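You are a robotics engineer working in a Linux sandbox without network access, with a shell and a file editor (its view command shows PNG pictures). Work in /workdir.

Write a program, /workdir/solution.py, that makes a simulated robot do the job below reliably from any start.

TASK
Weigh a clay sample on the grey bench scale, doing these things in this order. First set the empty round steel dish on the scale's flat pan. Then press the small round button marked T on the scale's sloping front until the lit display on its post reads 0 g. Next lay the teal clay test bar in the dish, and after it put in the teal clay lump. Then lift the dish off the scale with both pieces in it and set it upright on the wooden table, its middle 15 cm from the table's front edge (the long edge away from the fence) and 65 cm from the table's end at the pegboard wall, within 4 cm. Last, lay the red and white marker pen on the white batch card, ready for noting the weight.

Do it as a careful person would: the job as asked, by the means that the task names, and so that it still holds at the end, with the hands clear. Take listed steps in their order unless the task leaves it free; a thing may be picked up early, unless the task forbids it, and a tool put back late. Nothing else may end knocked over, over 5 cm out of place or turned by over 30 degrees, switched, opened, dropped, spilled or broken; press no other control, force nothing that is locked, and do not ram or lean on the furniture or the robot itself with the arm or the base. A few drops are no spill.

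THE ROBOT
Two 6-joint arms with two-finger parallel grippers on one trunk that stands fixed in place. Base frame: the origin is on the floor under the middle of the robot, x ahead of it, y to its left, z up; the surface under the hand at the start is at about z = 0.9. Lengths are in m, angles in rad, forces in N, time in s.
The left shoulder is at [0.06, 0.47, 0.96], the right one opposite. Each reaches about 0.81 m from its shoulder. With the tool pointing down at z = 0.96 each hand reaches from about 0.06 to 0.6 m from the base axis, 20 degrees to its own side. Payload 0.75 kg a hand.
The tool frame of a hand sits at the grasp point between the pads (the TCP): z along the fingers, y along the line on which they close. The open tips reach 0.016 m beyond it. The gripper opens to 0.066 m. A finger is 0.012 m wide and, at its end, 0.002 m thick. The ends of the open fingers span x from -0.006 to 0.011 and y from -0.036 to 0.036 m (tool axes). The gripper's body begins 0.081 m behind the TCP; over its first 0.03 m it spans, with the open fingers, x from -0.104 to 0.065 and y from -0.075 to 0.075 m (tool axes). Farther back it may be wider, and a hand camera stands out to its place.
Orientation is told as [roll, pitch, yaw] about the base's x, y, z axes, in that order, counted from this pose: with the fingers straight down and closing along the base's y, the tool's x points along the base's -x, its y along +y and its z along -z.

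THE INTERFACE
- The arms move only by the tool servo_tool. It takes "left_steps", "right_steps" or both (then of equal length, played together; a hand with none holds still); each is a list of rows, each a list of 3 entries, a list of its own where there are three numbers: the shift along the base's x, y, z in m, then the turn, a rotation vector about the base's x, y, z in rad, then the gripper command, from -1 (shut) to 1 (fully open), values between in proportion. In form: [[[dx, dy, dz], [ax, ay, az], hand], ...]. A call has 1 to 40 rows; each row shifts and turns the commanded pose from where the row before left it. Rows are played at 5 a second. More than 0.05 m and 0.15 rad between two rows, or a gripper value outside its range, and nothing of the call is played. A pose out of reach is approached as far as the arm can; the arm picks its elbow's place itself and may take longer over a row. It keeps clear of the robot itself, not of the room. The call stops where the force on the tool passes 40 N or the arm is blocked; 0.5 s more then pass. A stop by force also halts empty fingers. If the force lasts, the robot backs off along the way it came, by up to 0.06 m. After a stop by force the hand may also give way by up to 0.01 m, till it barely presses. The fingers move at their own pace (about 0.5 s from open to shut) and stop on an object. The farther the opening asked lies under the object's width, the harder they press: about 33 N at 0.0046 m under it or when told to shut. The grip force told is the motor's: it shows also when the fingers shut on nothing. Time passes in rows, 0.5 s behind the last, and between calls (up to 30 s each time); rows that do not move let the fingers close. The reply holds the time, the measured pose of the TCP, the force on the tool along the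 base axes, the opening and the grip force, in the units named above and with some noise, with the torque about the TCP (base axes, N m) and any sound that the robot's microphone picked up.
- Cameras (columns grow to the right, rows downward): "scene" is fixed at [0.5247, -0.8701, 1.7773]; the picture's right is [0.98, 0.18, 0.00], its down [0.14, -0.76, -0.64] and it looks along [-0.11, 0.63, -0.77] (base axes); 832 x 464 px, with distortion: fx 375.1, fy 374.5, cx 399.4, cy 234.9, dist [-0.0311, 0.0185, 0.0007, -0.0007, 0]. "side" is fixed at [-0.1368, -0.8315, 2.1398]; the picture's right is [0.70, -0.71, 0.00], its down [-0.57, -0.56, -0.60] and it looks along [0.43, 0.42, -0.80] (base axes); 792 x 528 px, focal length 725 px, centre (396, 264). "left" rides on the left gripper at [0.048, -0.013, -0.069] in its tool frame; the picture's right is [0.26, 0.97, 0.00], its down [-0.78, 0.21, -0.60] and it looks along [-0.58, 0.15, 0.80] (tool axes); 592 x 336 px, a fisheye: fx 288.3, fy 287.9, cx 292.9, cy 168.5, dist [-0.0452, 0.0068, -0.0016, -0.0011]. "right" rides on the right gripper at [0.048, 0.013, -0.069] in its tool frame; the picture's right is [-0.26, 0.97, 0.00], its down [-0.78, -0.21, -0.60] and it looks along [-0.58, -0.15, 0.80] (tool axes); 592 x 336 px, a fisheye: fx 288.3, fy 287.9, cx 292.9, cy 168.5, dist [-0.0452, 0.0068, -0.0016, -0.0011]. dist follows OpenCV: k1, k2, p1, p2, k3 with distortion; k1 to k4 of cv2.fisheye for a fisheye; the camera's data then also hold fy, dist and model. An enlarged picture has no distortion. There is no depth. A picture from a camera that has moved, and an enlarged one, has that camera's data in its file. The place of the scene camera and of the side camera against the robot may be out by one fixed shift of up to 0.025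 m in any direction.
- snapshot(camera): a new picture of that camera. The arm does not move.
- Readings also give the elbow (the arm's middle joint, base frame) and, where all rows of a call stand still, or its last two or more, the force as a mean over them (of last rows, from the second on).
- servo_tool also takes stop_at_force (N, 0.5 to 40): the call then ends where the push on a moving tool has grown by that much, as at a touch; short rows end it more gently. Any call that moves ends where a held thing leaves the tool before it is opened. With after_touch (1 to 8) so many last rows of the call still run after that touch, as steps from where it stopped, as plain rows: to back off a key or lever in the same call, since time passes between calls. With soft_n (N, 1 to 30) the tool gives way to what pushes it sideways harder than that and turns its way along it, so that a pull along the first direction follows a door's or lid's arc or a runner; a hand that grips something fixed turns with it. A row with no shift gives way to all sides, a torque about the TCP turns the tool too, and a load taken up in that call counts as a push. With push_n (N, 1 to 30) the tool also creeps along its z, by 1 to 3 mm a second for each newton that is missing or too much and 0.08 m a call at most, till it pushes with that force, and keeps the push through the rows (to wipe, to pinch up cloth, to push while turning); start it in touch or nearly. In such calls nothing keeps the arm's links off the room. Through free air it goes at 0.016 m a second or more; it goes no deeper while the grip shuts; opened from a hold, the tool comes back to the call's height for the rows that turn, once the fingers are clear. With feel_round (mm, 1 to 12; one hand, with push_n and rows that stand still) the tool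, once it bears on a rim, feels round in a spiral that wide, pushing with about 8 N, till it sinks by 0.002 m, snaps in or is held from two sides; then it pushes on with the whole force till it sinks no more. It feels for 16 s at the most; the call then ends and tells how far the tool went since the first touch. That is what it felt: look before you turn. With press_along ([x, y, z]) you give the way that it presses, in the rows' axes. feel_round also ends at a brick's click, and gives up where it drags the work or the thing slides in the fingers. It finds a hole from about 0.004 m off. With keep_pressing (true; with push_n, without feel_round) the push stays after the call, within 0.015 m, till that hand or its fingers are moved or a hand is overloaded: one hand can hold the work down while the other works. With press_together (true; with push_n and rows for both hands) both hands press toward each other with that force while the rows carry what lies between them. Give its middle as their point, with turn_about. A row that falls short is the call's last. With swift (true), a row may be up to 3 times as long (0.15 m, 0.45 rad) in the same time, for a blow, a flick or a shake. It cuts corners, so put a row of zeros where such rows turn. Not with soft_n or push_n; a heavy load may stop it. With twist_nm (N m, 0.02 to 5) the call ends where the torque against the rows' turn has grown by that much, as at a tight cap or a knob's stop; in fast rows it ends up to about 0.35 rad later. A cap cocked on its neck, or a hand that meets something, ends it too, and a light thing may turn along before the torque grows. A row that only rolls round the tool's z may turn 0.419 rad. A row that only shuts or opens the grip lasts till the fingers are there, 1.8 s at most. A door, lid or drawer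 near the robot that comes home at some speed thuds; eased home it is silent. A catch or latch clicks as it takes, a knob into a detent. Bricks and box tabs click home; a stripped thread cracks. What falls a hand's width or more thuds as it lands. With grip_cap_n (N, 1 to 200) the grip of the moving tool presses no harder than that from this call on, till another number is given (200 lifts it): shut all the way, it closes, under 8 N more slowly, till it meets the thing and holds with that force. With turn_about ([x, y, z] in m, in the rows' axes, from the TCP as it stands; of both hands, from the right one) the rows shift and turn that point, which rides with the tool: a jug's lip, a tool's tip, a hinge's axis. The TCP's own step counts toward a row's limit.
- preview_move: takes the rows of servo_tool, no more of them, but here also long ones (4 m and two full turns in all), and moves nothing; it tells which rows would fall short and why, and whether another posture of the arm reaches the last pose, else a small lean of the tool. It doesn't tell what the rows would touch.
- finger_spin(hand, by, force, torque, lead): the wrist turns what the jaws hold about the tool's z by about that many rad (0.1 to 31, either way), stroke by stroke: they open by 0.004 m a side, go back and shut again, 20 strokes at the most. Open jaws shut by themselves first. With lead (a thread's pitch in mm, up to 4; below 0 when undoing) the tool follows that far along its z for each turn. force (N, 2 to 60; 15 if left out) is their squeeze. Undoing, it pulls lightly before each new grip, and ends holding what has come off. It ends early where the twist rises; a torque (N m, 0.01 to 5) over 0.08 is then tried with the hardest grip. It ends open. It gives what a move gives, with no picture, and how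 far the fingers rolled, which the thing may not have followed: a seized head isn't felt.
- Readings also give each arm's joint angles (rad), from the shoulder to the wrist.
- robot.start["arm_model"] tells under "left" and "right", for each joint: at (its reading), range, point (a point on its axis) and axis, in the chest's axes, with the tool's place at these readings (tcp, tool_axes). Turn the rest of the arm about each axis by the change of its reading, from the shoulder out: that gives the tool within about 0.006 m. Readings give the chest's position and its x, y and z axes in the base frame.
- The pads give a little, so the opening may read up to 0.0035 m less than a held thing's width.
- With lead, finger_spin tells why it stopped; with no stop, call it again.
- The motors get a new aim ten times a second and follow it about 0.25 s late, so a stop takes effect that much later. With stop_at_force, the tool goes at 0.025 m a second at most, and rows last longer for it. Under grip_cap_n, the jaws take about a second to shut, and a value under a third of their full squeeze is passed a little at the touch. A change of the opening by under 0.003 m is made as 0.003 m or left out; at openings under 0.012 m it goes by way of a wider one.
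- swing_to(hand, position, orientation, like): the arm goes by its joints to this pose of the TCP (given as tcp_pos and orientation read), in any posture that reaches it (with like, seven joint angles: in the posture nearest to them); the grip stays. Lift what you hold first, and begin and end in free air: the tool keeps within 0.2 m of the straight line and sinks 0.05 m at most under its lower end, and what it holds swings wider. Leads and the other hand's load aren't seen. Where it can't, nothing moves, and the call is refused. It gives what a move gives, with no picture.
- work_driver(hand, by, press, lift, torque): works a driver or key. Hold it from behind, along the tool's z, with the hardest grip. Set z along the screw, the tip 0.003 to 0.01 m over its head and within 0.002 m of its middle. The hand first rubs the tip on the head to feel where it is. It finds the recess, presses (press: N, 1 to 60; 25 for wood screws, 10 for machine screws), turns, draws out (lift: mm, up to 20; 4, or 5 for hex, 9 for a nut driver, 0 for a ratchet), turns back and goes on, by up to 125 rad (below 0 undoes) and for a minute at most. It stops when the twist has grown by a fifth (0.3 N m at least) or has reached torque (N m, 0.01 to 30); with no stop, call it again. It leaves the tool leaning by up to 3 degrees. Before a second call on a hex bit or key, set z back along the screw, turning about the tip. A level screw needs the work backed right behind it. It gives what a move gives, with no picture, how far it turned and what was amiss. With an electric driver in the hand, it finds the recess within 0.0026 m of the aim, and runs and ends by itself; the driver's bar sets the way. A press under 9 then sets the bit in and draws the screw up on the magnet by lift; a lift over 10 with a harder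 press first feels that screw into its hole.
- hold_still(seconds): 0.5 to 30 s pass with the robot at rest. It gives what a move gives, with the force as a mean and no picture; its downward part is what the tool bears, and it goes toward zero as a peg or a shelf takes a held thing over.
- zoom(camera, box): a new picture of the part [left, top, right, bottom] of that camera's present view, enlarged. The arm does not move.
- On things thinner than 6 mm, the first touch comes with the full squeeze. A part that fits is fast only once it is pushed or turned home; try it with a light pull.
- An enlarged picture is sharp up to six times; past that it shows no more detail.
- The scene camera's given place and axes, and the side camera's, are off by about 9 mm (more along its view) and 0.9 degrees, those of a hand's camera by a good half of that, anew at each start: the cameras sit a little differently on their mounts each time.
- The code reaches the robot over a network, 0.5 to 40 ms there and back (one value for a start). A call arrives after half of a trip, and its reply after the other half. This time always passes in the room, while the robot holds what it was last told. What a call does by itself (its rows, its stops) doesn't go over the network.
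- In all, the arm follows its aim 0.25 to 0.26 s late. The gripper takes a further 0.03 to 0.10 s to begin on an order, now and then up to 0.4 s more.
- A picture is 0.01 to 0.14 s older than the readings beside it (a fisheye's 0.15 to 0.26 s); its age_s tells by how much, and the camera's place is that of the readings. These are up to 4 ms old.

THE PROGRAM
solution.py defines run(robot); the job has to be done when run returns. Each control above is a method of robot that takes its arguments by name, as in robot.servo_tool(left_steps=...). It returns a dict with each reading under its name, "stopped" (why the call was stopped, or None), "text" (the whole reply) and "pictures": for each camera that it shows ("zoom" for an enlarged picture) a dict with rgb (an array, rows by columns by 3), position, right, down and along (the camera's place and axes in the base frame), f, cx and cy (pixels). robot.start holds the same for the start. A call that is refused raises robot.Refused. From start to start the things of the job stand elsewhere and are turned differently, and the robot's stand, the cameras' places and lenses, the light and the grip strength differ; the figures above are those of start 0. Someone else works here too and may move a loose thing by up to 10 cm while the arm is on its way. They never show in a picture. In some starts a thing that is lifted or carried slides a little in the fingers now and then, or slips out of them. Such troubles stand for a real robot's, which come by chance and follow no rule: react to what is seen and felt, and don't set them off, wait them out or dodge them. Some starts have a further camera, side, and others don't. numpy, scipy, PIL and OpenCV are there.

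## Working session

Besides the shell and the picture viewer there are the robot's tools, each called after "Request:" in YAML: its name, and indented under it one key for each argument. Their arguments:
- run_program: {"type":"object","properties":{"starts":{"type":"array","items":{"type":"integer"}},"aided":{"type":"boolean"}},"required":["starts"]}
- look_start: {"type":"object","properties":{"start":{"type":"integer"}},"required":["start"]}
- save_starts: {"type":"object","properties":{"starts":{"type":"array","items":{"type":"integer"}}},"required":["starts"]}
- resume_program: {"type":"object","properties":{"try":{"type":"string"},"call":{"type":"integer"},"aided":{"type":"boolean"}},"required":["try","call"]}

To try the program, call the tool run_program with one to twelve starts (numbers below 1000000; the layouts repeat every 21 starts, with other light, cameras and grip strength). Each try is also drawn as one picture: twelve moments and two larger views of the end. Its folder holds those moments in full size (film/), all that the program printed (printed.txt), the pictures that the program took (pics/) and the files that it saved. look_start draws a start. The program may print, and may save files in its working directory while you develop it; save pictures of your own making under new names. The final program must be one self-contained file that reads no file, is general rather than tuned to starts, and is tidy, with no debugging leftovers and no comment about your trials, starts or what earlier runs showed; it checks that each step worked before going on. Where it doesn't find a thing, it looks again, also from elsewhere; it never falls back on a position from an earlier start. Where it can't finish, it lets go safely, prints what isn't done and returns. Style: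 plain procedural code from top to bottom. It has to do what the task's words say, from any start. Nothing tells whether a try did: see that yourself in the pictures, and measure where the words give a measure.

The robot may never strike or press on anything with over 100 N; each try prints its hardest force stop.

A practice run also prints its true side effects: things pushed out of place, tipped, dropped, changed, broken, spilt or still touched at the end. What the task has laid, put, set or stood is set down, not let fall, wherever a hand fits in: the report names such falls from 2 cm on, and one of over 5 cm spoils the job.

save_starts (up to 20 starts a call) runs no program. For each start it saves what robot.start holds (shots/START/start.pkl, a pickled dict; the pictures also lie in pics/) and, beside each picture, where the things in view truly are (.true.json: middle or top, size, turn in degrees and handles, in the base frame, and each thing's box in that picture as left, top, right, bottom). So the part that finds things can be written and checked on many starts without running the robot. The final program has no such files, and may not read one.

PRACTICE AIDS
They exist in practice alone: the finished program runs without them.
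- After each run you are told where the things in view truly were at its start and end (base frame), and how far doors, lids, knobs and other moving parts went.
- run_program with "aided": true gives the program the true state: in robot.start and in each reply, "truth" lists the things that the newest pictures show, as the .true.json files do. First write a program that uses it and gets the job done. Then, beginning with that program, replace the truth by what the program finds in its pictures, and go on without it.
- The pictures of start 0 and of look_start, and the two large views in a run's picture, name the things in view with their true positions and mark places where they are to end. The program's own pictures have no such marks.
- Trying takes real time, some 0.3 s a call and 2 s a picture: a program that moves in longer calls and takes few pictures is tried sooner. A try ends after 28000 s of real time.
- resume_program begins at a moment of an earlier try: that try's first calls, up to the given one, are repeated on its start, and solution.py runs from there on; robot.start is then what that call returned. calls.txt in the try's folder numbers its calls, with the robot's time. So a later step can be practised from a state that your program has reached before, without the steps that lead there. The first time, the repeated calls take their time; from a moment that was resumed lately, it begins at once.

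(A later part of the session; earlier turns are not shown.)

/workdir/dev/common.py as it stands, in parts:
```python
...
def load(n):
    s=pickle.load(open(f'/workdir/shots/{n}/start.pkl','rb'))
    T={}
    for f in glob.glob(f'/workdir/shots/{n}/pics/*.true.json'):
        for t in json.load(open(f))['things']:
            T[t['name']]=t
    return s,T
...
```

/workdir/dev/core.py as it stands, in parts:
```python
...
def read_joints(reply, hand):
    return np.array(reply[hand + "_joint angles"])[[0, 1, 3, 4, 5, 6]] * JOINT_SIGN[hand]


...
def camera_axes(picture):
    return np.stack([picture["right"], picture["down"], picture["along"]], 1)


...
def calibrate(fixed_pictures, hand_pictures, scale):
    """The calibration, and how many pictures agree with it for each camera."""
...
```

Request:
run_program:
  starts: [0,1,3,4,5,10,12,15,20,22,30,37]
  aided: true

```text
start 0: the program ran to its end; ended at 51 s after 32 calls; force stops 0; side effects: none; picture: runs/005_start0/film.png
truly, at the start (base frame, m): steel parts dish middle [0.535, 0.077, 0.921], turned -141.0 degrees; bench scale pan top [0.479, -0.26, 1.005], turned -90.0 degrees; bench scale tare button middle [0.315, -0.32, 0.964], slid to -0.0 (shut 0.0, open 0.002); clay test bar middle [0.602, -0.519, 0.912], turned 53.0 degrees; clay lump middle [0.362, -0.608, 0.909], turned -121.0 degrees; marker pen middle [0.551, -0.62, 0.909], turned 166.0 degrees; batch card middle [0.693, -0.532, 0.901], turned 83.0 degrees; bench scale middle [0.459, -0.26, 1.11], turned -90.0 degrees
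truly, at the end (base frame, m): steel parts dish middle [0.535, 0.077, 0.921], turned -141.0 degrees; bench scale pan top [0.479, -0.26, 1.005], turned -90.0 degrees; bench scale tare button middle [0.315, -0.32, 0.964], slid to -0.0 (shut 0.0, open 0.002); clay test bar middle [0.602, -0.519, 0.912], turned 53.0 degrees; clay lump middle [0.362, -0.608, 0.909], turned -121.0 degrees; marker pen middle [0.551, -0.62, 0.909], turned 166.0 degrees; batch card middle [0.693, -0.532, 0.901], turned 83.0 degrees; bench scale middle [0.459, -0.26, 1.11], turned -90.0 degrees
truly, parts that move: bench scale tare button slides from 0 (shut) to 2 (open) mm: -0 at the start, -0 to -0 on the way, -0 at the end
True
True
left 0 1 7.3 [-7.0, 10.8, -8.6]
left 1 1 10.6 [-11.9, 15.6, -9.7]
left 2 1 15.8 [-2.4, 4.5, 1.4]
left 3 0 15.8 [-2.4, 4.5, 1.4]
left 4 0 15.8 [-2.4, 4.5, 1.4]
left 5 0 15.8 [-2.4, 4.5, 1.4]
left 6 1 21.4 [11.8, -9.3, 1.1]
left 7 1 27.4 [14.5, -17.3, 9.0]
True
right 0 1 33.2 [-13.3, 3.6, -11.6]
right 1 1 36.4 [-22.0, 3.2, -11.8]
right 2 1 38.8 [-22.4, 2.1, -8.7]
right 3 0 38.8 [-22.4, 2.1, -8.7]
right 4 0 38.8 [-22.4, 2.1, -8.7]
right 5 0 38.8 [-22.4, 2.1, -8.7]
right 6 1 45.9 [-15.3, 12.2, -9.8]
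right 7 1 47.9 [20.5, -10.0, 8.3]
True

start 1: the program ran to its end; ended at 52 s after 38 calls; force stops 0; side effects: none; picture: runs/005_start1/film.png
truly, at the start (base frame, m): steel parts dish middle [0.633, 0.264, 0.921], turned 0.0 degrees; bench scale pan top [0.542, -0.11, 1.005], turned -90.0 degrees; bench scale tare button middle [0.378, -0.17, 0.964], slid to -0.0 (shut 0.0, open 0.002); clay test bar middle [0.537, -0.373, 0.912], turned 30.0 degrees; clay lump middle [0.375, -0.33, 0.909], turned -136.0 degrees; side table top [0.585, 0.03, 0.9], turned -90.0 degrees; marker pen middle [0.45, -0.507, 0.909], turned 99.0 degrees; batch card middle [0.789, -0.434, 0.901], turned 18.0 degrees; bench scale middle [0.522, -0.11, 1.11], turned -90.0 degrees
truly, at the end (base frame, m): steel parts dish middle [0.633, 0.264, 0.921], turned 0.0 degrees; bench scale pan top [0.542, -0.11, 1.005], turned -90.0 degrees; bench scale tare button middle [0.378, -0.17, 0.964], slid to -0.0 (shut 0.0, open 0.002); clay test bar middle [0.537, -0.373, 0.912], turned 30.0 degrees; clay lump middle [0.375, -0.33, 0.909], turned -136.0 degrees; side table top [0.585, 0.03, 0.9], turned -90.0 degrees; marker pen middle [0.45, -0.507, 0.909], turned 99.0 degrees; batch card middle [0.789, -0.434, 0.901], turned 18.0 degrees
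truly, parts that move: bench scale tare button slides from 0 (shut) to 2 (open) mm: -0 at the start, -0 to -0 on the way, -0 at the end
True
True
left 0 1 8.5 [-6.9, 9.9, -9.6]
left 1 1 11.6 [-14.9, 12.9, -9.7]
left 2 1 17.2 [-14.7, 10.5, -7.0]
left 3 0 17.2 [-14.7, 10.5, -7.0]
left 4 0 17.2 [-14.7, 10.5, -7.0]
left 5 0 17.2 [-14.7, 10.5, -7.0]
left 6 1 22.8 [19.1, -4.3, 3.3]
left 7 1 28.7 [17.2, -9.5, 5.4]
True
right 0 1 34.2 [-14.3, -3.5, -10.5]
right 1 1 37.4 [-23.1, -3.5, -11.0]
right 2 1 39.8 [-24.8, -3.1, -10.0]
right 3 0 39.8 [-24.8, -3.1, -10.0]
right 4 0 39.8 [-24.8, -3.1, -10.0]
right 5 0 39.8 [-24.8, -3.1, -10.0]
right 6 1 47.0 [-5.5, 2.5, -3.3]
right 7 1 49.1 [24.2, -2.5, 9.2]
True

start 3: the program ran to its end; ended at 53 s after 38 calls; force stops 0; side effects: none; picture: runs/005_start3/film.png
truly, at the start (base frame, m): steel parts dish middle [0.656, 0.272, 0.921], turned -168.0 degrees; bench scale pan top [0.51, -0.114, 1.005], turned -90.0 degrees; bench scale tare button middle [0.346, -0.174, 0.964], slid to -0.0 (shut 0.0, open 0.002); clay test bar middle [0.548, -0.368, 0.912], turned -95.0 degrees; clay lump middle [0.47, -0.329, 0.909], turned -86.0 degrees; marker pen middle [0.416, -0.495, 0.909], turned 144.0 degrees; batch card middle [0.74, -0.409, 0.901], turned 147.0 degrees; bench scale middle [0.49, -0.114, 1.11], turned -90.0 degrees
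truly, at the end (base frame, m): steel parts dish middle [0.656, 0.272, 0.921], turned -168.0 degrees; bench scale pan top [0.51, -0.114, 1.005], turned -90.0 degrees; bench scale tare button middle [0.346, -0.174, 0.964], slid to -0.0 (shut 0.0, open 0.002); clay test bar middle [0.548, -0.368, 0.912], turned -95.0 degrees; clay lump middle [0.47, -0.329, 0.909], turned -86.0 degrees; side table top [0.585, 0.13, 0.9], turned -90.0 degrees; marker pen middle [0.416, -0.495, 0.909], turned 144.0 degrees; batch card middle [0.74, -0.409, 0.901], turned 147.0 degrees
truly, parts that move: bench scale tare button slides from 0 (shut) to 2 (open) mm: -0 at the start, -0 to -0 on the way, -0 at the end
True
True
left 0 1 8.7 [-6.7, 11.5, -10.7]
left 1 1 11.9 [-17.4, 13.8, -12.1]
left 2 1 17.5 [-19.9, 14.4, -9.4]
left 3 0 17.5 [-19.9, 14.4, -9.4]
left 4 0 17.5 [-19.9, 14.4, -9.4]
left 5 0 17.5 [-19.9, 14.4, -9.4]
left 6 1 23.1 [14.8, -3.4, 0.8]
left 7 1 29.1 [21.5, -12.1, 9.9]
True
right 0 1 34.6 [-11.6, -4.0, -9.6]
right 1 1 37.8 [-21.3, -5.0, -13.1]
right 2 1 40.4 [-12.0, -1.9, -3.0]
right 3 0 40.4 [-12.0, -1.9, -3.0]
right 4 0 40.4 [-12.0, -1.9, -3.0]
right 5 0 40.4 [-12.0, -1.9, -3.0]
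right 6 1 47.7 [-14.2, 5.7, -7.0]
right 7 1 49.7 [21.1, -2.4, 7.9]
True

start 4: the program ran to its end; ended at 53 s after 32 calls; force stops 0; side effects: none; picture: runs/005_start4/film.png
truly, at the start (base frame, m): steel parts dish middle [0.734, 0.309, 0.921], turned 155.0 degrees; bench scale pan top [0.671, -0.06, 1.005], turned -90.0 degrees; bench scale tare button middle [0.507, -0.12, 0.964], slid to -0.0 (shut 0.0, open 0.002); clay test bar middle [0.668, -0.298, 0.912], turned 164.0 degrees; clay lump middle [0.525, -0.34, 0.909], turned 64.0 degrees; side table top [0.635, 0.08, 0.9], turned -90.0 degrees; marker pen middle [0.59, -0.515, 0.909], turned 19.0 degrees; batch card middle [0.806, -0.381, 0.901], turned 27.0 degrees; bench scale middle [0.651, -0.06, 1.11], turned -90.0 degrees
truly, at the end (base frame, m): steel parts dish middle [0.734, 0.309, 0.921], turned 155.0 degrees; bench scale pan top [0.671, -0.06, 1.005], turned -90.0 degrees; bench scale tare button middle [0.507, -0.12, 0.964], slid to -0.0 (shut 0.0, open 0.002); clay test bar middle [0.668, -0.298, 0.912], turned 164.0 degrees; clay lump middle [0.525, -0.34, 0.909], turned 64.0 degrees; side table top [0.635, 0.08, 0.9], turned -90.0 degrees; marker pen middle [0.59, -0.515, 0.909], turned 19.0 degrees; batch card middle [0.806, -0.381, 0.901], turned 27.0 degrees
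truly, parts that move: bench scale tare button slides from 0 (shut) to 2 (open) mm: -0 at the start, -0 to -0 on the way, -0 at the end
True
True
left 0 1 9.3 [-8.2, 8.9, -9.2]
left 1 1 12.5 [-16.4, 10.1, -9.3]
left 2 1 18.0 [-12.6, 5.9, -2.7]
left 3 0 18.0 [-12.6, 5.9, -2.7]
left 4 0 18.0 [-12.6, 5.9, -2.7]
left 5 0 18.0 [-12.6, 5.9, -2.7]
left 6 1 23.6 [27.1, -1.8, 8.9]
left 7 1 29.5 [20.3, -8.1, 6.8]
True
right 0 1 35.1 [-12.0, -5.5, -11.6]
right 1 1 38.5 [-19.6, -4.5, -9.5]
right 2 1 40.8 [-19.9, -5.6, -7.3]
right 3 0 40.8 [-19.9, -5.6, -7.3]
right 4 0 40.8 [-19.9, -5.6, -7.3]
right 5 0 40.8 [-19.9, -5.6, -7.3]
right 6 1 47.8 [3.2, -0.3, -0.7]
right 7 1 49.7 [22.3, 1.3, 7.3]
True

start 5: the program ran to its end; ended at 52 s after 32 calls; force stops 0; side effects: none; picture: runs/005_start5/film.png
truly, at the start (base frame, m): steel parts dish middle [0.656, 0.178, 0.921], turned 170.0 degrees; bench scale pan top [0.591, -0.16, 1.005], turned -90.0 degrees; bench scale tare button middle [0.427, -0.22, 0.964], slid to -0.0 (shut 0.0, open 0.002); clay test bar middle [0.642, -0.423, 0.912], turned -165.0 degrees; clay lump middle [0.471, -0.379, 0.909], turned 170.0 degrees; marker pen middle [0.644, -0.518, 0.909], turned -150.0 degrees; batch card middle [0.796, -0.438, 0.901], turned -90.0 degrees; bench scale middle [0.571, -0.16, 1.11], turned -90.0 degrees
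truly, at the end (base frame, m): steel parts dish middle [0.656, 0.178, 0.921], turned 170.0 degrees; bench scale pan top [0.591, -0.16, 1.005], turned -90.0 degrees; bench scale tare button middle [0.427, -0.22, 0.964], slid to -0.0 (shut 0.0, open 0.002); clay test bar middle [0.642, -0.423, 0.912], turned -165.0 degrees; clay lump middle [0.471, -0.379, 0.909], turned 170.0 degrees; side table top [0.635, -0.02, 0.9], turned -90.0 degrees; marker pen middle [0.644, -0.518, 0.909], turned -150.0 degrees; batch card middle [0.796, -0.438, 0.901], turned -90.0 degrees
truly, parts that move: bench scale tare button slides from 0 (shut) to 2 (open) mm: -0 at the start, -0 to -0 on the way, -0 at the end
True
True
left 0 1 8.2 [-7.3, 11.1, -10.6]
left 1 1 11.4 [-13.1, 15.8, -10.2]
left 2 1 16.9 [-18.2, 15.1, -9.9]
left 3 0 16.9 [-18.2, 15.1, -9.9]
left 4 0 16.9 [-18.2, 15.1, -9.9]
left 5 0 16.9 [-18.2, 15.1, -9.9]
left 6 1 22.5 [26.1, -8.0, 8.1]
left 7 1 28.5 [12.2, -8.7, 3.3]
True
right 0 1 34.0 [-13.4, -1.7, -9.4]
right 1 1 37.1 [-20.2, -1.7, -9.9]
right 2 1 39.5 [-22.2, -1.4, -6.9]
right 3 0 39.5 [-22.2, -1.4, -6.9]
right 4 0 39.5 [-22.2, -1.4, -6.9]
right 5 0 39.5 [-22.2, -1.4, -6.9]
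right 6 1 46.4 [-10.6, 5.8, -8.6]
right 7 1 48.4 [22.5, -5.3, 8.0]
True

start 10: the program ran to its end; ended at 53 s after 32 calls; force stops 0; side effects: none; picture: runs/005_start10/film.png
truly, at the start (base frame, m): steel parts dish middle [0.719, 0.363, 0.921], turned 167.0 degrees; bench scale pan top [0.568, -0.01, 1.005], turned -90.0 degrees; bench scale tare button middle [0.404, -0.07, 0.964], slid to -0.0 (shut 0.0, open 0.002); clay test bar middle [0.565, -0.288, 0.912], turned -14.0 degrees; clay lump middle [0.46, -0.226, 0.909], turned 57.0 degrees; side table top [0.585, 0.13, 0.9], turned -90.0 degrees; marker pen middle [0.556, -0.416, 0.909], turned -69.0 degrees; batch card middle [0.711, -0.318, 0.901], turned 104.0 degrees; bench scale middle [0.548, -0.01, 1.11], turned -90.0 degrees
truly, at the end (base frame, m): steel parts dish middle [0.719, 0.363, 0.921], turned 167.0 degrees; bench scale pan top [0.568, -0.01, 1.005], turned -90.0 degrees; bench scale tare button middle [0.404, -0.07, 0.964], slid to -0.0 (shut 0.0, open 0.002); clay test bar middle [0.565, -0.288, 0.912], turned -14.0 degrees; clay lump middle [0.46, -0.226, 0.909], turned 57.0 degrees; side table top [0.585, 0.13, 0.9], turned -90.0 degrees; marker pen middle [0.556, -0.416, 0.909], turned -69.0 degrees; batch card middle [0.711, -0.318, 0.901], turned 104.0 degrees
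truly, parts that move: bench scale tare button slides from 0 (shut) to 2 (open) mm: -0 at the start, -0 to -0 on the way, -0 at the end
True
True
left 0 1 9.4 [-10.8, 7.3, -9.0]
left 1 1 12.6 [-15.3, 6.5, -9.0]
left 2 1 18.0 [-19.4, 7.5, -8.1]
left 3 0 18.0 [-19.4, 7.5, -8.1]
left 4 0 18.0 [-19.4, 7.5, -8.1]
left 5 0 18.0 [-19.4, 7.5, -8.1]
left 6 1 23.5 [20.9, 0.9, 4.9]
left 7 1 29.4 [16.2, -3.7, 4.8]
True
right 0 1 35.1 [-11.3, -7.2, -10.4]
right 1 1 38.4 [-20.0, -8.0, -12.0]
right 2 1 40.8 [-8.8, -2.4, -0.3]
right 3 0 40.8 [-8.8, -2.4, -0.3]
right 4 0 40.8 [-8.8, -2.4, -0.3]
right 5 0 40.8 [-8.8, -2.4, -0.3]
right 6 1 47.7 [-1.9, 0.4, -2.4]
right 7 1 49.7 [22.6, 3.8, 9.4]
True

start 12: the program ran to its end; ended at 56 s after 32 calls; force stops 0; side effects: none; picture: runs/005_start12/film.png
truly, at the start (base frame, m): steel parts dish middle [0.547, 0.346, 0.921], turned -88.0 degrees; bench scale pan top [0.51, 0.028, 1.005], turned -90.0 degrees; bench scale tare button middle [0.346, -0.032, 0.964], slid to -0.0 (shut 0.0, open 0.002); clay test bar middle [0.392, -0.215, 0.912], turned 52.0 degrees; clay lump middle [0.413, -0.328, 0.909], turned -159.0 degrees; marker pen middle [0.549, -0.365, 0.909], turned -159.0 degrees; batch card middle [0.778, -0.209, 0.901], turned 113.0 degrees; bench scale middle [0.49, 0.028, 1.11], turned -90.0 degrees
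truly, at the end (base frame, m): steel parts dish middle [0.547, 0.346, 0.921], turned -88.0 degrees; bench scale pan top [0.51, 0.028, 1.005], turned -90.0 degrees; bench scale tare button middle [0.346, -0.032, 0.964], slid to -0.0 (shut 0.0, open 0.002); clay test bar middle [0.392, -0.215, 0.912], turned 52.0 degrees; clay lump middle [0.413, -0.328, 0.909], turned -159.0 degrees; marker pen middle [0.549, -0.365, 0.909], turned -159.0 degrees; batch card middle [0.778, -0.209, 0.901], turned 113.0 degrees
truly, parts that move: bench scale tare button slides from 0 (shut) to 2 (open) mm: -0 at the start, -0 to -0 on the way, -0 at the end
True
True
left 0 1 10.9 [-10.8, 5.6, -8.7]
left 1 1 14.1 [-18.2, 6.1, -10.3]
left 2 1 19.5 [-9.2, 3.0, -2.0]
left 3 0 19.5 [-9.2, 3.0, -2.0]
left 4 0 19.5 [-9.2, 3.0, -2.0]
left 5 0 19.5 [-9.2, 3.0, -2.0]
left 6 1 25.0 [26.2, 3.2, 7.9]
left 7 1 31.0 [14.9, -2.7, 3.2]
True
right 0 1 37.1 [-11.1, -9.0, -11.0]
right 1 1 40.6 [-20.6, -10.6, -12.9]
right 2 1 43.2 [-2.8, -0.3, 2.0]
right 3 0 43.2 [-2.8, -0.3, 2.0]
right 4 0 43.2 [-2.8, -0.3, 2.0]
right 5 0 43.2 [-2.8, -0.3, 2.0]
right 6 1 50.2 [2.5, 1.0, -3.0]
right 7 1 52.3 [23.7, 6.6, 9.9]
True

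start 15: the program ran to its end; ended at 56 s after 32 calls; force stops 0; side effects: none; picture: runs/005_start15/film.png
truly, at the start (base frame, m): steel parts dish middle [0.469, 0.446, 0.921], turned 38.0 degrees; bench scale pan top [0.449, 0.04, 1.005], turned -90.0 degrees; bench scale tare button middle [0.285, -0.02, 0.964], slid to -0.0 (shut 0.0, open 0.002); clay test bar middle [0.464, -0.236, 0.912], turned -15.0 degrees; clay lump middle [0.316, -0.195, 0.909], turned 100.0 degrees; marker pen middle [0.395, -0.381, 0.909], turned -49.0 degrees; batch card middle [0.653, -0.226, 0.901], turned 21.0 degrees; bench scale middle [0.429, 0.04, 1.11], turned -90.0 degrees
truly, at the end (base frame, m): steel parts dish middle [0.469, 0.446, 0.921], turned 38.0 degrees; bench scale pan top [0.449, 0.04, 1.005], turned -90.0 degrees; bench scale tare button middle [0.285, -0.02, 0.964], slid to -0.0 (shut 0.0, open 0.002); clay test bar middle [0.464, -0.236, 0.912], turned -15.0 degrees; clay lump middle [0.316, -0.195, 0.909], turned 100.0 degrees; marker pen middle [0.395, -0.381, 0.909], turned -49.0 degrees; batch card middle [0.653, -0.226, 0.901], turned 21.0 degrees
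truly, parts that move: bench scale tare button slides from 0 (shut) to 2 (open) mm: -0 at the start, -0 to -0 on the way, -0 at the end
True
True
left 0 1 10.3 [-11.2, 5.3, -8.3]
left 1 1 13.5 [-17.1, 5.0, -7.3]
left 2 1 18.9 [-20.7, 6.2, -9.1]
left 3 0 18.9 [-20.7, 6.2, -9.1]
left 4 0 18.9 [-20.7, 6.2, -9.1]
left 5 0 18.9 [-20.7, 6.2, -9.1]
left 6 1 24.5 [20.1, 2.2, 4.6]
left 7 1 30.5 [18.0, -1.4, 4.9]
True
right 0 1 36.6 [-9.3, -8.2, -10.4]
right 1 1 40.2 [-17.4, -10.2, -10.1]
right 2 1 42.8 [-10.5, -5.3, -2.2]
right 3 0 42.8 [-10.5, -5.3, -2.2]
right 4 0 42.8 [-10.5, -5.3, -2.2]
right 5 0 42.8 [-10.5, -5.3, -2.2]
right 6 1 49.7 [-1.8, 1.0, -5.9]
right 7 1 51.7 [14.9, 4.5, 4.6]
True

start 20: the program ran to its end; ended at 52 s after 32 calls; force stops 0; side effects: none; picture: runs/005_start20/film.png
truly, at the start (base frame, m): steel parts dish middle [0.682, 0.055, 0.921], turned -85.0 degrees; bench scale pan top [0.56, -0.275, 1.005], turned -90.0 degrees; bench scale tare button middle [0.396, -0.335, 0.964], slid to -0.0 (shut 0.0, open 0.002); clay test bar middle [0.557, -0.575, 0.912], turned 76.0 degrees; clay lump middle [0.427, -0.569, 0.909], turned 4.0 degrees; side table top [0.635, -0.02, 0.9], turned -90.0 degrees; marker pen middle [0.484, -0.692, 0.909], turned 154.0 degrees; batch card middle [0.68, -0.651, 0.901], turned -138.0 degrees; bench scale middle [0.54, -0.275, 1.11], turned -90.0 degrees
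truly, at the end (base frame, m): steel parts dish middle [0.682, 0.055, 0.921], turned -85.0 degrees; bench scale pan top [0.56, -0.275, 1.005], turned -90.0 degrees; bench scale tare button middle [0.396, -0.335, 0.964], slid to -0.0 (shut 0.0, open 0.002); clay test bar middle [0.557, -0.575, 0.912], turned 76.0 degrees; clay lump middle [0.427, -0.569, 0.909], turned 4.0 degrees; side table top [0.635, -0.02, 0.9], turned -90.0 degrees; marker pen middle [0.484, -0.692, 0.909], turned 154.0 degrees; batch card middle [0.68, -0.651, 0.901], turned -138.0 degrees; bench scale middle [0.54, -0.275, 1.11], turned -90.0 degrees
truly, parts that move: bench scale tare button slides from 0 (shut) to 2 (open) mm: -0 at the start, -0 to -0 on the way, -0 at the end
True
True
left 0 1 7.7 [-6.6, 11.5, -11.0]
left 1 1 11.1 [-13.6, 17.4, -10.9]
left 2 1 16.2 [-10.4, 18.7, -7.8]
left 3 0 16.2 [-10.4, 18.7, -7.8]
left 4 0 16.2 [-10.4, 18.7, -7.8]
left 5 0 16.2 [-10.4, 18.7, -7.8]
left 6 1 21.8 [-6.4, 3.5, -7.4]
left 7 1 27.9 [11.5, -14.9, 5.6]
True
right 0 1 33.8 [-12.5, 5.0, -10.0]
right 1 1 36.9 [-20.0, 3.0, -9.3]
right 2 1 39.3 [-18.9, 3.9, -6.9]
right 3 0 39.3 [-18.9, 3.9, -6.9]
right 4 0 39.3 [-18.9, 3.9, -6.9]
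right 5 0 39.3 [-18.9, 3.9, -6.9]
right 6 1 46.3 [-9.9, 9.3, -7.1]
right 7 1 48.2 [19.5, -11.7, 7.0]
True

start 22: the program ran to its end; ended at 52 s after 38 calls; force stops 0; side effects: none; picture: runs/005_start22/film.png
truly, at the start (base frame, m): steel parts dish middle [0.633, 0.264, 0.921], turned 0.0 degrees; bench scale pan top [0.542, -0.11, 1.005], turned -90.0 degrees; bench scale tare button middle [0.378, -0.17, 0.964], slid to -0.0 (shut 0.0, open 0.002); clay test bar middle [0.537, -0.373, 0.912], turned 31.0 degrees; clay lump middle [0.375, -0.33, 0.909], turned -136.0 degrees; marker pen middle [0.45, -0.507, 0.909], turned 99.0 degrees; batch card middle [0.789, -0.434, 0.901], turned 18.0 degrees; bench scale middle [0.522, -0.11, 1.11], turned -90.0 degrees
truly, at the end (base frame, m): steel parts dish middle [0.633, 0.264, 0.921], turned 0.0 degrees; bench scale pan top [0.542, -0.11, 1.005], turned -90.0 degrees; bench scale tare button middle [0.378, -0.17, 0.964], slid to -0.0 (shut 0.0, open 0.002); clay test bar middle [0.537, -0.373, 0.912], turned 31.0 degrees; clay lump middle [0.375, -0.33, 0.909], turned -136.0 degrees; marker pen middle [0.45, -0.507, 0.909], turned 99.0 degrees; batch card middle [0.789, -0.434, 0.901], turned 18.0 degrees
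truly, parts that move: bench scale tare button slides from 0 (shut) to 2 (open) mm: -0 at the start, -0 to -0 on the way, -0 at the end
True
True
left 0 1 8.4 [-6.6, 11.3, -10.3]
left 1 1 11.5 [-16.3, 13.4, -10.1]
left 2 1 17.1 [-19.3, 13.3, -9.2]
left 3 0 17.1 [-19.3, 13.3, -9.2]
left 4 0 17.1 [-19.3, 13.3, -9.2]
left 5 0 17.1 [-19.3, 13.3, -9.2]
left 6 1 22.6 [22.3, -3.5, 4.4]
left 7 1 28.6 [21.4, -12.7, 9.4]
True
right 0 1 34.0 [-13.9, -3.7, -10.4]
right 1 1 37.2 [-22.3, -3.8, -10.5]
right 2 1 39.6 [-24.4, -4.3, -9.5]
right 3 0 39.6 [-24.4, -4.3, -9.5]
right 4 0 39.6 [-24.4, -4.3, -9.5]
right 5 0 39.6 [-24.4, -4.3, -9.5]
right 6 1 46.7 [-20.1, 7.1, -12.7]
right 7 1 48.7 [24.9, -1.4, 9.7]
True

start 30: the program ran to its end; ended at 54 s after 32 calls; force stops 0; side effects: none; picture: runs/005_start30/film.png
truly, at the start (base frame, m): steel parts dish middle [0.621, 0.269, 0.921], turned -90.0 degrees; bench scale pan top [0.51, -0.067, 1.005], turned -90.0 degrees; bench scale tare button middle [0.346, -0.127, 0.964], slid to -0.0 (shut 0.0, open 0.002); clay test bar middle [0.49, -0.288, 0.912], turned 131.0 degrees; clay lump middle [0.382, -0.298, 0.909], turned -40.0 degrees; marker pen middle [0.489, -0.516, 0.909], turned 34.0 degrees; batch card middle [0.643, -0.477, 0.901], turned -175.0 degrees; bench scale middle [0.49, -0.067, 1.11], turned -90.0 degrees
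truly, at the end (base frame, m): steel parts dish middle [0.621, 0.269, 0.921], turned -90.0 degrees; bench scale pan top [0.51, -0.067, 1.005], turned -90.0 degrees; bench scale tare button middle [0.346, -0.127, 0.964], slid to -0.0 (shut 0.0, open 0.002); clay test bar middle [0.49, -0.288, 0.912], turned 131.0 degrees; clay lump middle [0.382, -0.298, 0.909], turned -40.0 degrees; marker pen middle [0.489, -0.516, 0.909], turned 34.0 degrees; batch card middle [0.643, -0.477, 0.901], turned -175.0 degrees
truly, parts that move: bench scale tare button slides from 0 (shut) to 2 (open) mm: -0 at the start, -0 to -0 on the way, -0 at the end
True
True
left 0 1 9.3 [-7.7, 8.5, -9.5]
left 1 1 12.6 [-16.0, 10.6, -10.0]
left 2 1 18.2 [-19.2, 11.7, -9.3]
left 3 0 18.2 [-19.2, 11.7, -9.3]
left 4 0 18.2 [-19.2, 11.7, -9.3]
left 5 0 18.2 [-19.2, 11.7, -9.3]
left 6 1 23.7 [23.1, -1.3, 6.2]
left 7 1 29.7 [18.5, -6.8, 6.3]
True
right 0 1 35.2 [-13.1, -5.7, -10.2]
right 1 1 38.5 [-21.0, -5.2, -10.8]
right 2 1 40.9 [-21.7, -5.6, -9.7]
right 3 0 40.9 [-21.7, -5.6, -9.7]
right 4 0 40.9 [-21.7, -5.6, -9.7]
right 5 0 40.9 [-21.7, -5.6, -9.7]
right 6 1 47.9 [-3.0, 1.3, -3.9]
right 7 1 49.9 [22.9, -0.4, 9.0]
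True

start 37: the program ran to its end; ended at 53 s after 32 calls; force stops 0; side effects: none; picture: runs/005_start37/film.png
truly, at the start (base frame, m): steel parts dish middle [0.761, 0.229, 0.921], turned 98.0 degrees; bench scale pan top [0.61, -0.041, 1.005], turned -90.0 degrees; bench scale tare button middle [0.446, -0.101, 0.964], slid to -0.0 (shut 0.0, open 0.002); clay test bar middle [0.641, -0.386, 0.912], turned -163.0 degrees; clay lump middle [0.428, -0.275, 0.909], turned 13.0 degrees; side table top [0.685, 0.13, 0.9], turned -90.0 degrees; marker pen middle [0.528, -0.473, 0.909], turned -77.0 degrees; batch card middle [0.795, -0.373, 0.901], turned -174.0 degrees; bench scale middle [0.59, -0.041, 1.11], turned -90.0 degrees
truly, at the end (base frame, m): steel parts dish middle [0.761, 0.229, 0.921], turned 98.0 degrees; bench scale pan top [0.61, -0.041, 1.005], turned -90.0 degrees; bench scale tare button middle [0.446, -0.101, 0.964], slid to -0.0 (shut 0.0, open 0.002); clay test bar middle [0.641, -0.386, 0.912], turned -163.0 degrees; clay lump middle [0.428, -0.275, 0.909], turned 13.0 degrees; side table top [0.685, 0.13, 0.9], turned -90.0 degrees; marker pen middle [0.528, -0.473, 0.909], turned -77.0 degrees; batch card middle [0.795, -0.373, 0.901], turned -174.0 degrees
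truly, parts that move: bench scale tare button slides from 0 (shut) to 2 (open) mm: -0 at the start, -0 to -0 on the way, -0 at the end
True
True
left 0 1 8.8 [-10.6, 8.8, -11.0]
left 1 1 11.9 [-20.5, 10.5, -12.0]
left 2 1 17.3 [-22.1, 11.0, -11.8]
left 3 0 17.3 [-22.1, 11.0, -11.8]
left 4 0 17.3 [-22.1, 11.0, -11.8]
left 5 0 17.3 [-22.1, 11.0, -11.8]
left 6 1 22.8 [-6.7, -1.0, -10.2]
left 7 1 28.7 [22.9, -7.1, 9.2]
True
right 0 1 34.4 [-11.8, -6.6, -10.2]
right 1 1 37.7 [-20.4, -7.4, -10.6]
right 2 1 40.1 [-21.9, -6.8, -7.8]
right 3 0 40.1 [-21.9, -6.8, -7.8]
right 4 0 40.1 [-21.9, -6.8, -7.8]
right 5 0 40.1 [-21.9, -6.8, -7.8]
right 6 1 47.0 [8.0, -1.1, 5.6]
right 7 1 49.0 [23.1, 2.6, 7.0]
True
```

```bash
cd /workdir/dev; cat >> common.py <<'E'
np.set_printoptions(precision=3,suppress=True,linewidth=200)
def read_log(path):
    log=pickle.load(open(path+'/log.pkl','rb'))
    for n,kw,r in log:
        for p in r['pictures'].values(): p['rgb']=cv2.imdecode(p['rgb'],1)
    return log
def log_pictures(log,C):
    out=[]; last=log[0][2]
    for i,(n,kw,r) in enumerate(log):
        if 'left_joint angles' in r: last=r
        for k,p in r['pictures'].items():
            cam=kw['camera'] if k=='zoom' else k
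            out.append(dict(p,camera=cam,told=(p['position'],C.camera_axes(p)),joints=C.read_joints(last,cam) if cam in C.SHOULDER else None,call=i,kind=n,reply=last,truth={t['name']:t for t in r.get('truth',[])}))
    return out
E
cat > t10.py <<'E'
from common import *
import core as C, time, sys
for path in sorted(glob.glob('/workdir/runs/005_*')):
    n=int(path.split('start')[1]); log=read_log(path); P=log_pictures(log,C); T=load(n)[1]
    fixed=[p for p in P if p['kind']=='snapshot' and p['camera'] not in C.SHOULDER]
    hands=[p for p in P if p['kind']=='snapshot' and p['camera'] in C.SHOULDER]
    t=time.time(); cal,ag=C.calibrate(fixed,hands,np.r_[np.array(T['bench scale pan']['top'][:2])+0.01,0])
    print(n,'%.0fs'%(time.time()-t),list(ag.values()),'L',np.round(np.degrees(cal[12:18]),1),'R',np.round(np.degrees(cal[24:30]),1),'mount',np.round(cal[18:21]*1000),np.round(cal[30:33]*1000),flush=True)
    pickle.dump(cal,open(path+'/cal.pkl','wb'))
E
time python3 t10.py
```

```text
0 24s [9, 9, 5, 4] L [ 0.4  0.3  0.1  0.7  1.5 -2.4] R [-0.5  0.1  0.5  0.8 -1.   1.4] mount [ 1. -3. -5.] [ 6. -2. -3.]
1 25s [10, 9, 5, 5] L [0.3 0.4 0.1 0.1 0.8 1.4] R [ 0.5  0.2  0.5  0.5 -2.8  2. ] mount [  8.   1. -12.] [ 0. -2. -2.]
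10 23s [7, 8, 4, 4] L [-1.2  0.3  0.   2.1 -2.6 -2.8] R [-0.5  0.5  0.7  0.9 -0.5 -2.2] mount [ 2.  3. -7.] [-1.  7. -3.]
12 26s [9, 9, 5, 4] L [ 0.6 -0.   0.8 -0.5  0.4  2. ] R [ 1.1  0.   0.3 -4.8 -1.7 -3.9] mount [-1.  6.  5.] [-6.  4. -4.]
15 24s [8, 9, 5, 4] L [ 1.2  0.2 -0.3 -3.7 -2.7  0.4] R [ 0.   0.1  0.7 -2.5 -3.1  0.2] mount [ 7.  3. -2.] [  8.   1. -15.]
20 21s [9, 9, 5, 5] L [ 1.1 -0.2  0.2 -2.7  1.8  0.7] R [ 0.6 -0.1  0.1 -2.3 -2.3 -0.9] mount [ 2. -3. -3.] [13. -5. -7.]
22 17s [9, 8, 4, 5] L [ 0.7 -0.   0.8  0.1  0.8  2.1] R [ 0.1  0.   0.2  0.4 -2.2  2.3] mount [-0. -1. -7.] [ 8.  1. -4.]
3 17s [8, 9, 5, 4] L [-0.4 -0.   0.4  1.6  0.1 -0.1] R [-0.8 -0.   0.9  2.8 -1.3 -0.6] mount [ 1. -1. -4.] [-1. -3.  5.]
30 17s [7, 8, 3, 5] L [-0.  -0.   0.3  1.6 -2.3  0.8] R [ 0.2  0.2 -0.  -0.5 -1.6 -3.2] mount [-6.  1. -1.] [ 10.  -0. -16.]
37 16s [8, 7, 5, 4] L [-0.   0.   0.2 -0.6 -0.9 -4. ] R [-0.6 -0.2  1.1  0.7 -0.4  2.3] mount [ 4. -5. -3.] [ 0. -4. -3.]
4 17s [8, 7, 4, 4] L [ 0.3  0.7  0.3 -4.6 -3.7 -0.6] R [-1.1  0.   0.5  0.1 -1.8  3.2] mount [-0.  2. -0.] [ 2.  2. -6.]
5 17s [7, 7, 4, 4] L [ 0.1  0.2  0.2 -1.9 -3.  -2.6] R [-0.7 -0.   1.   0.4 -0.6  1.9] mount [ 4. -2. -4.] [  7.   0. -11.]
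real	4m7.012s
user	5m22.743s
sys	0m33.392s
```

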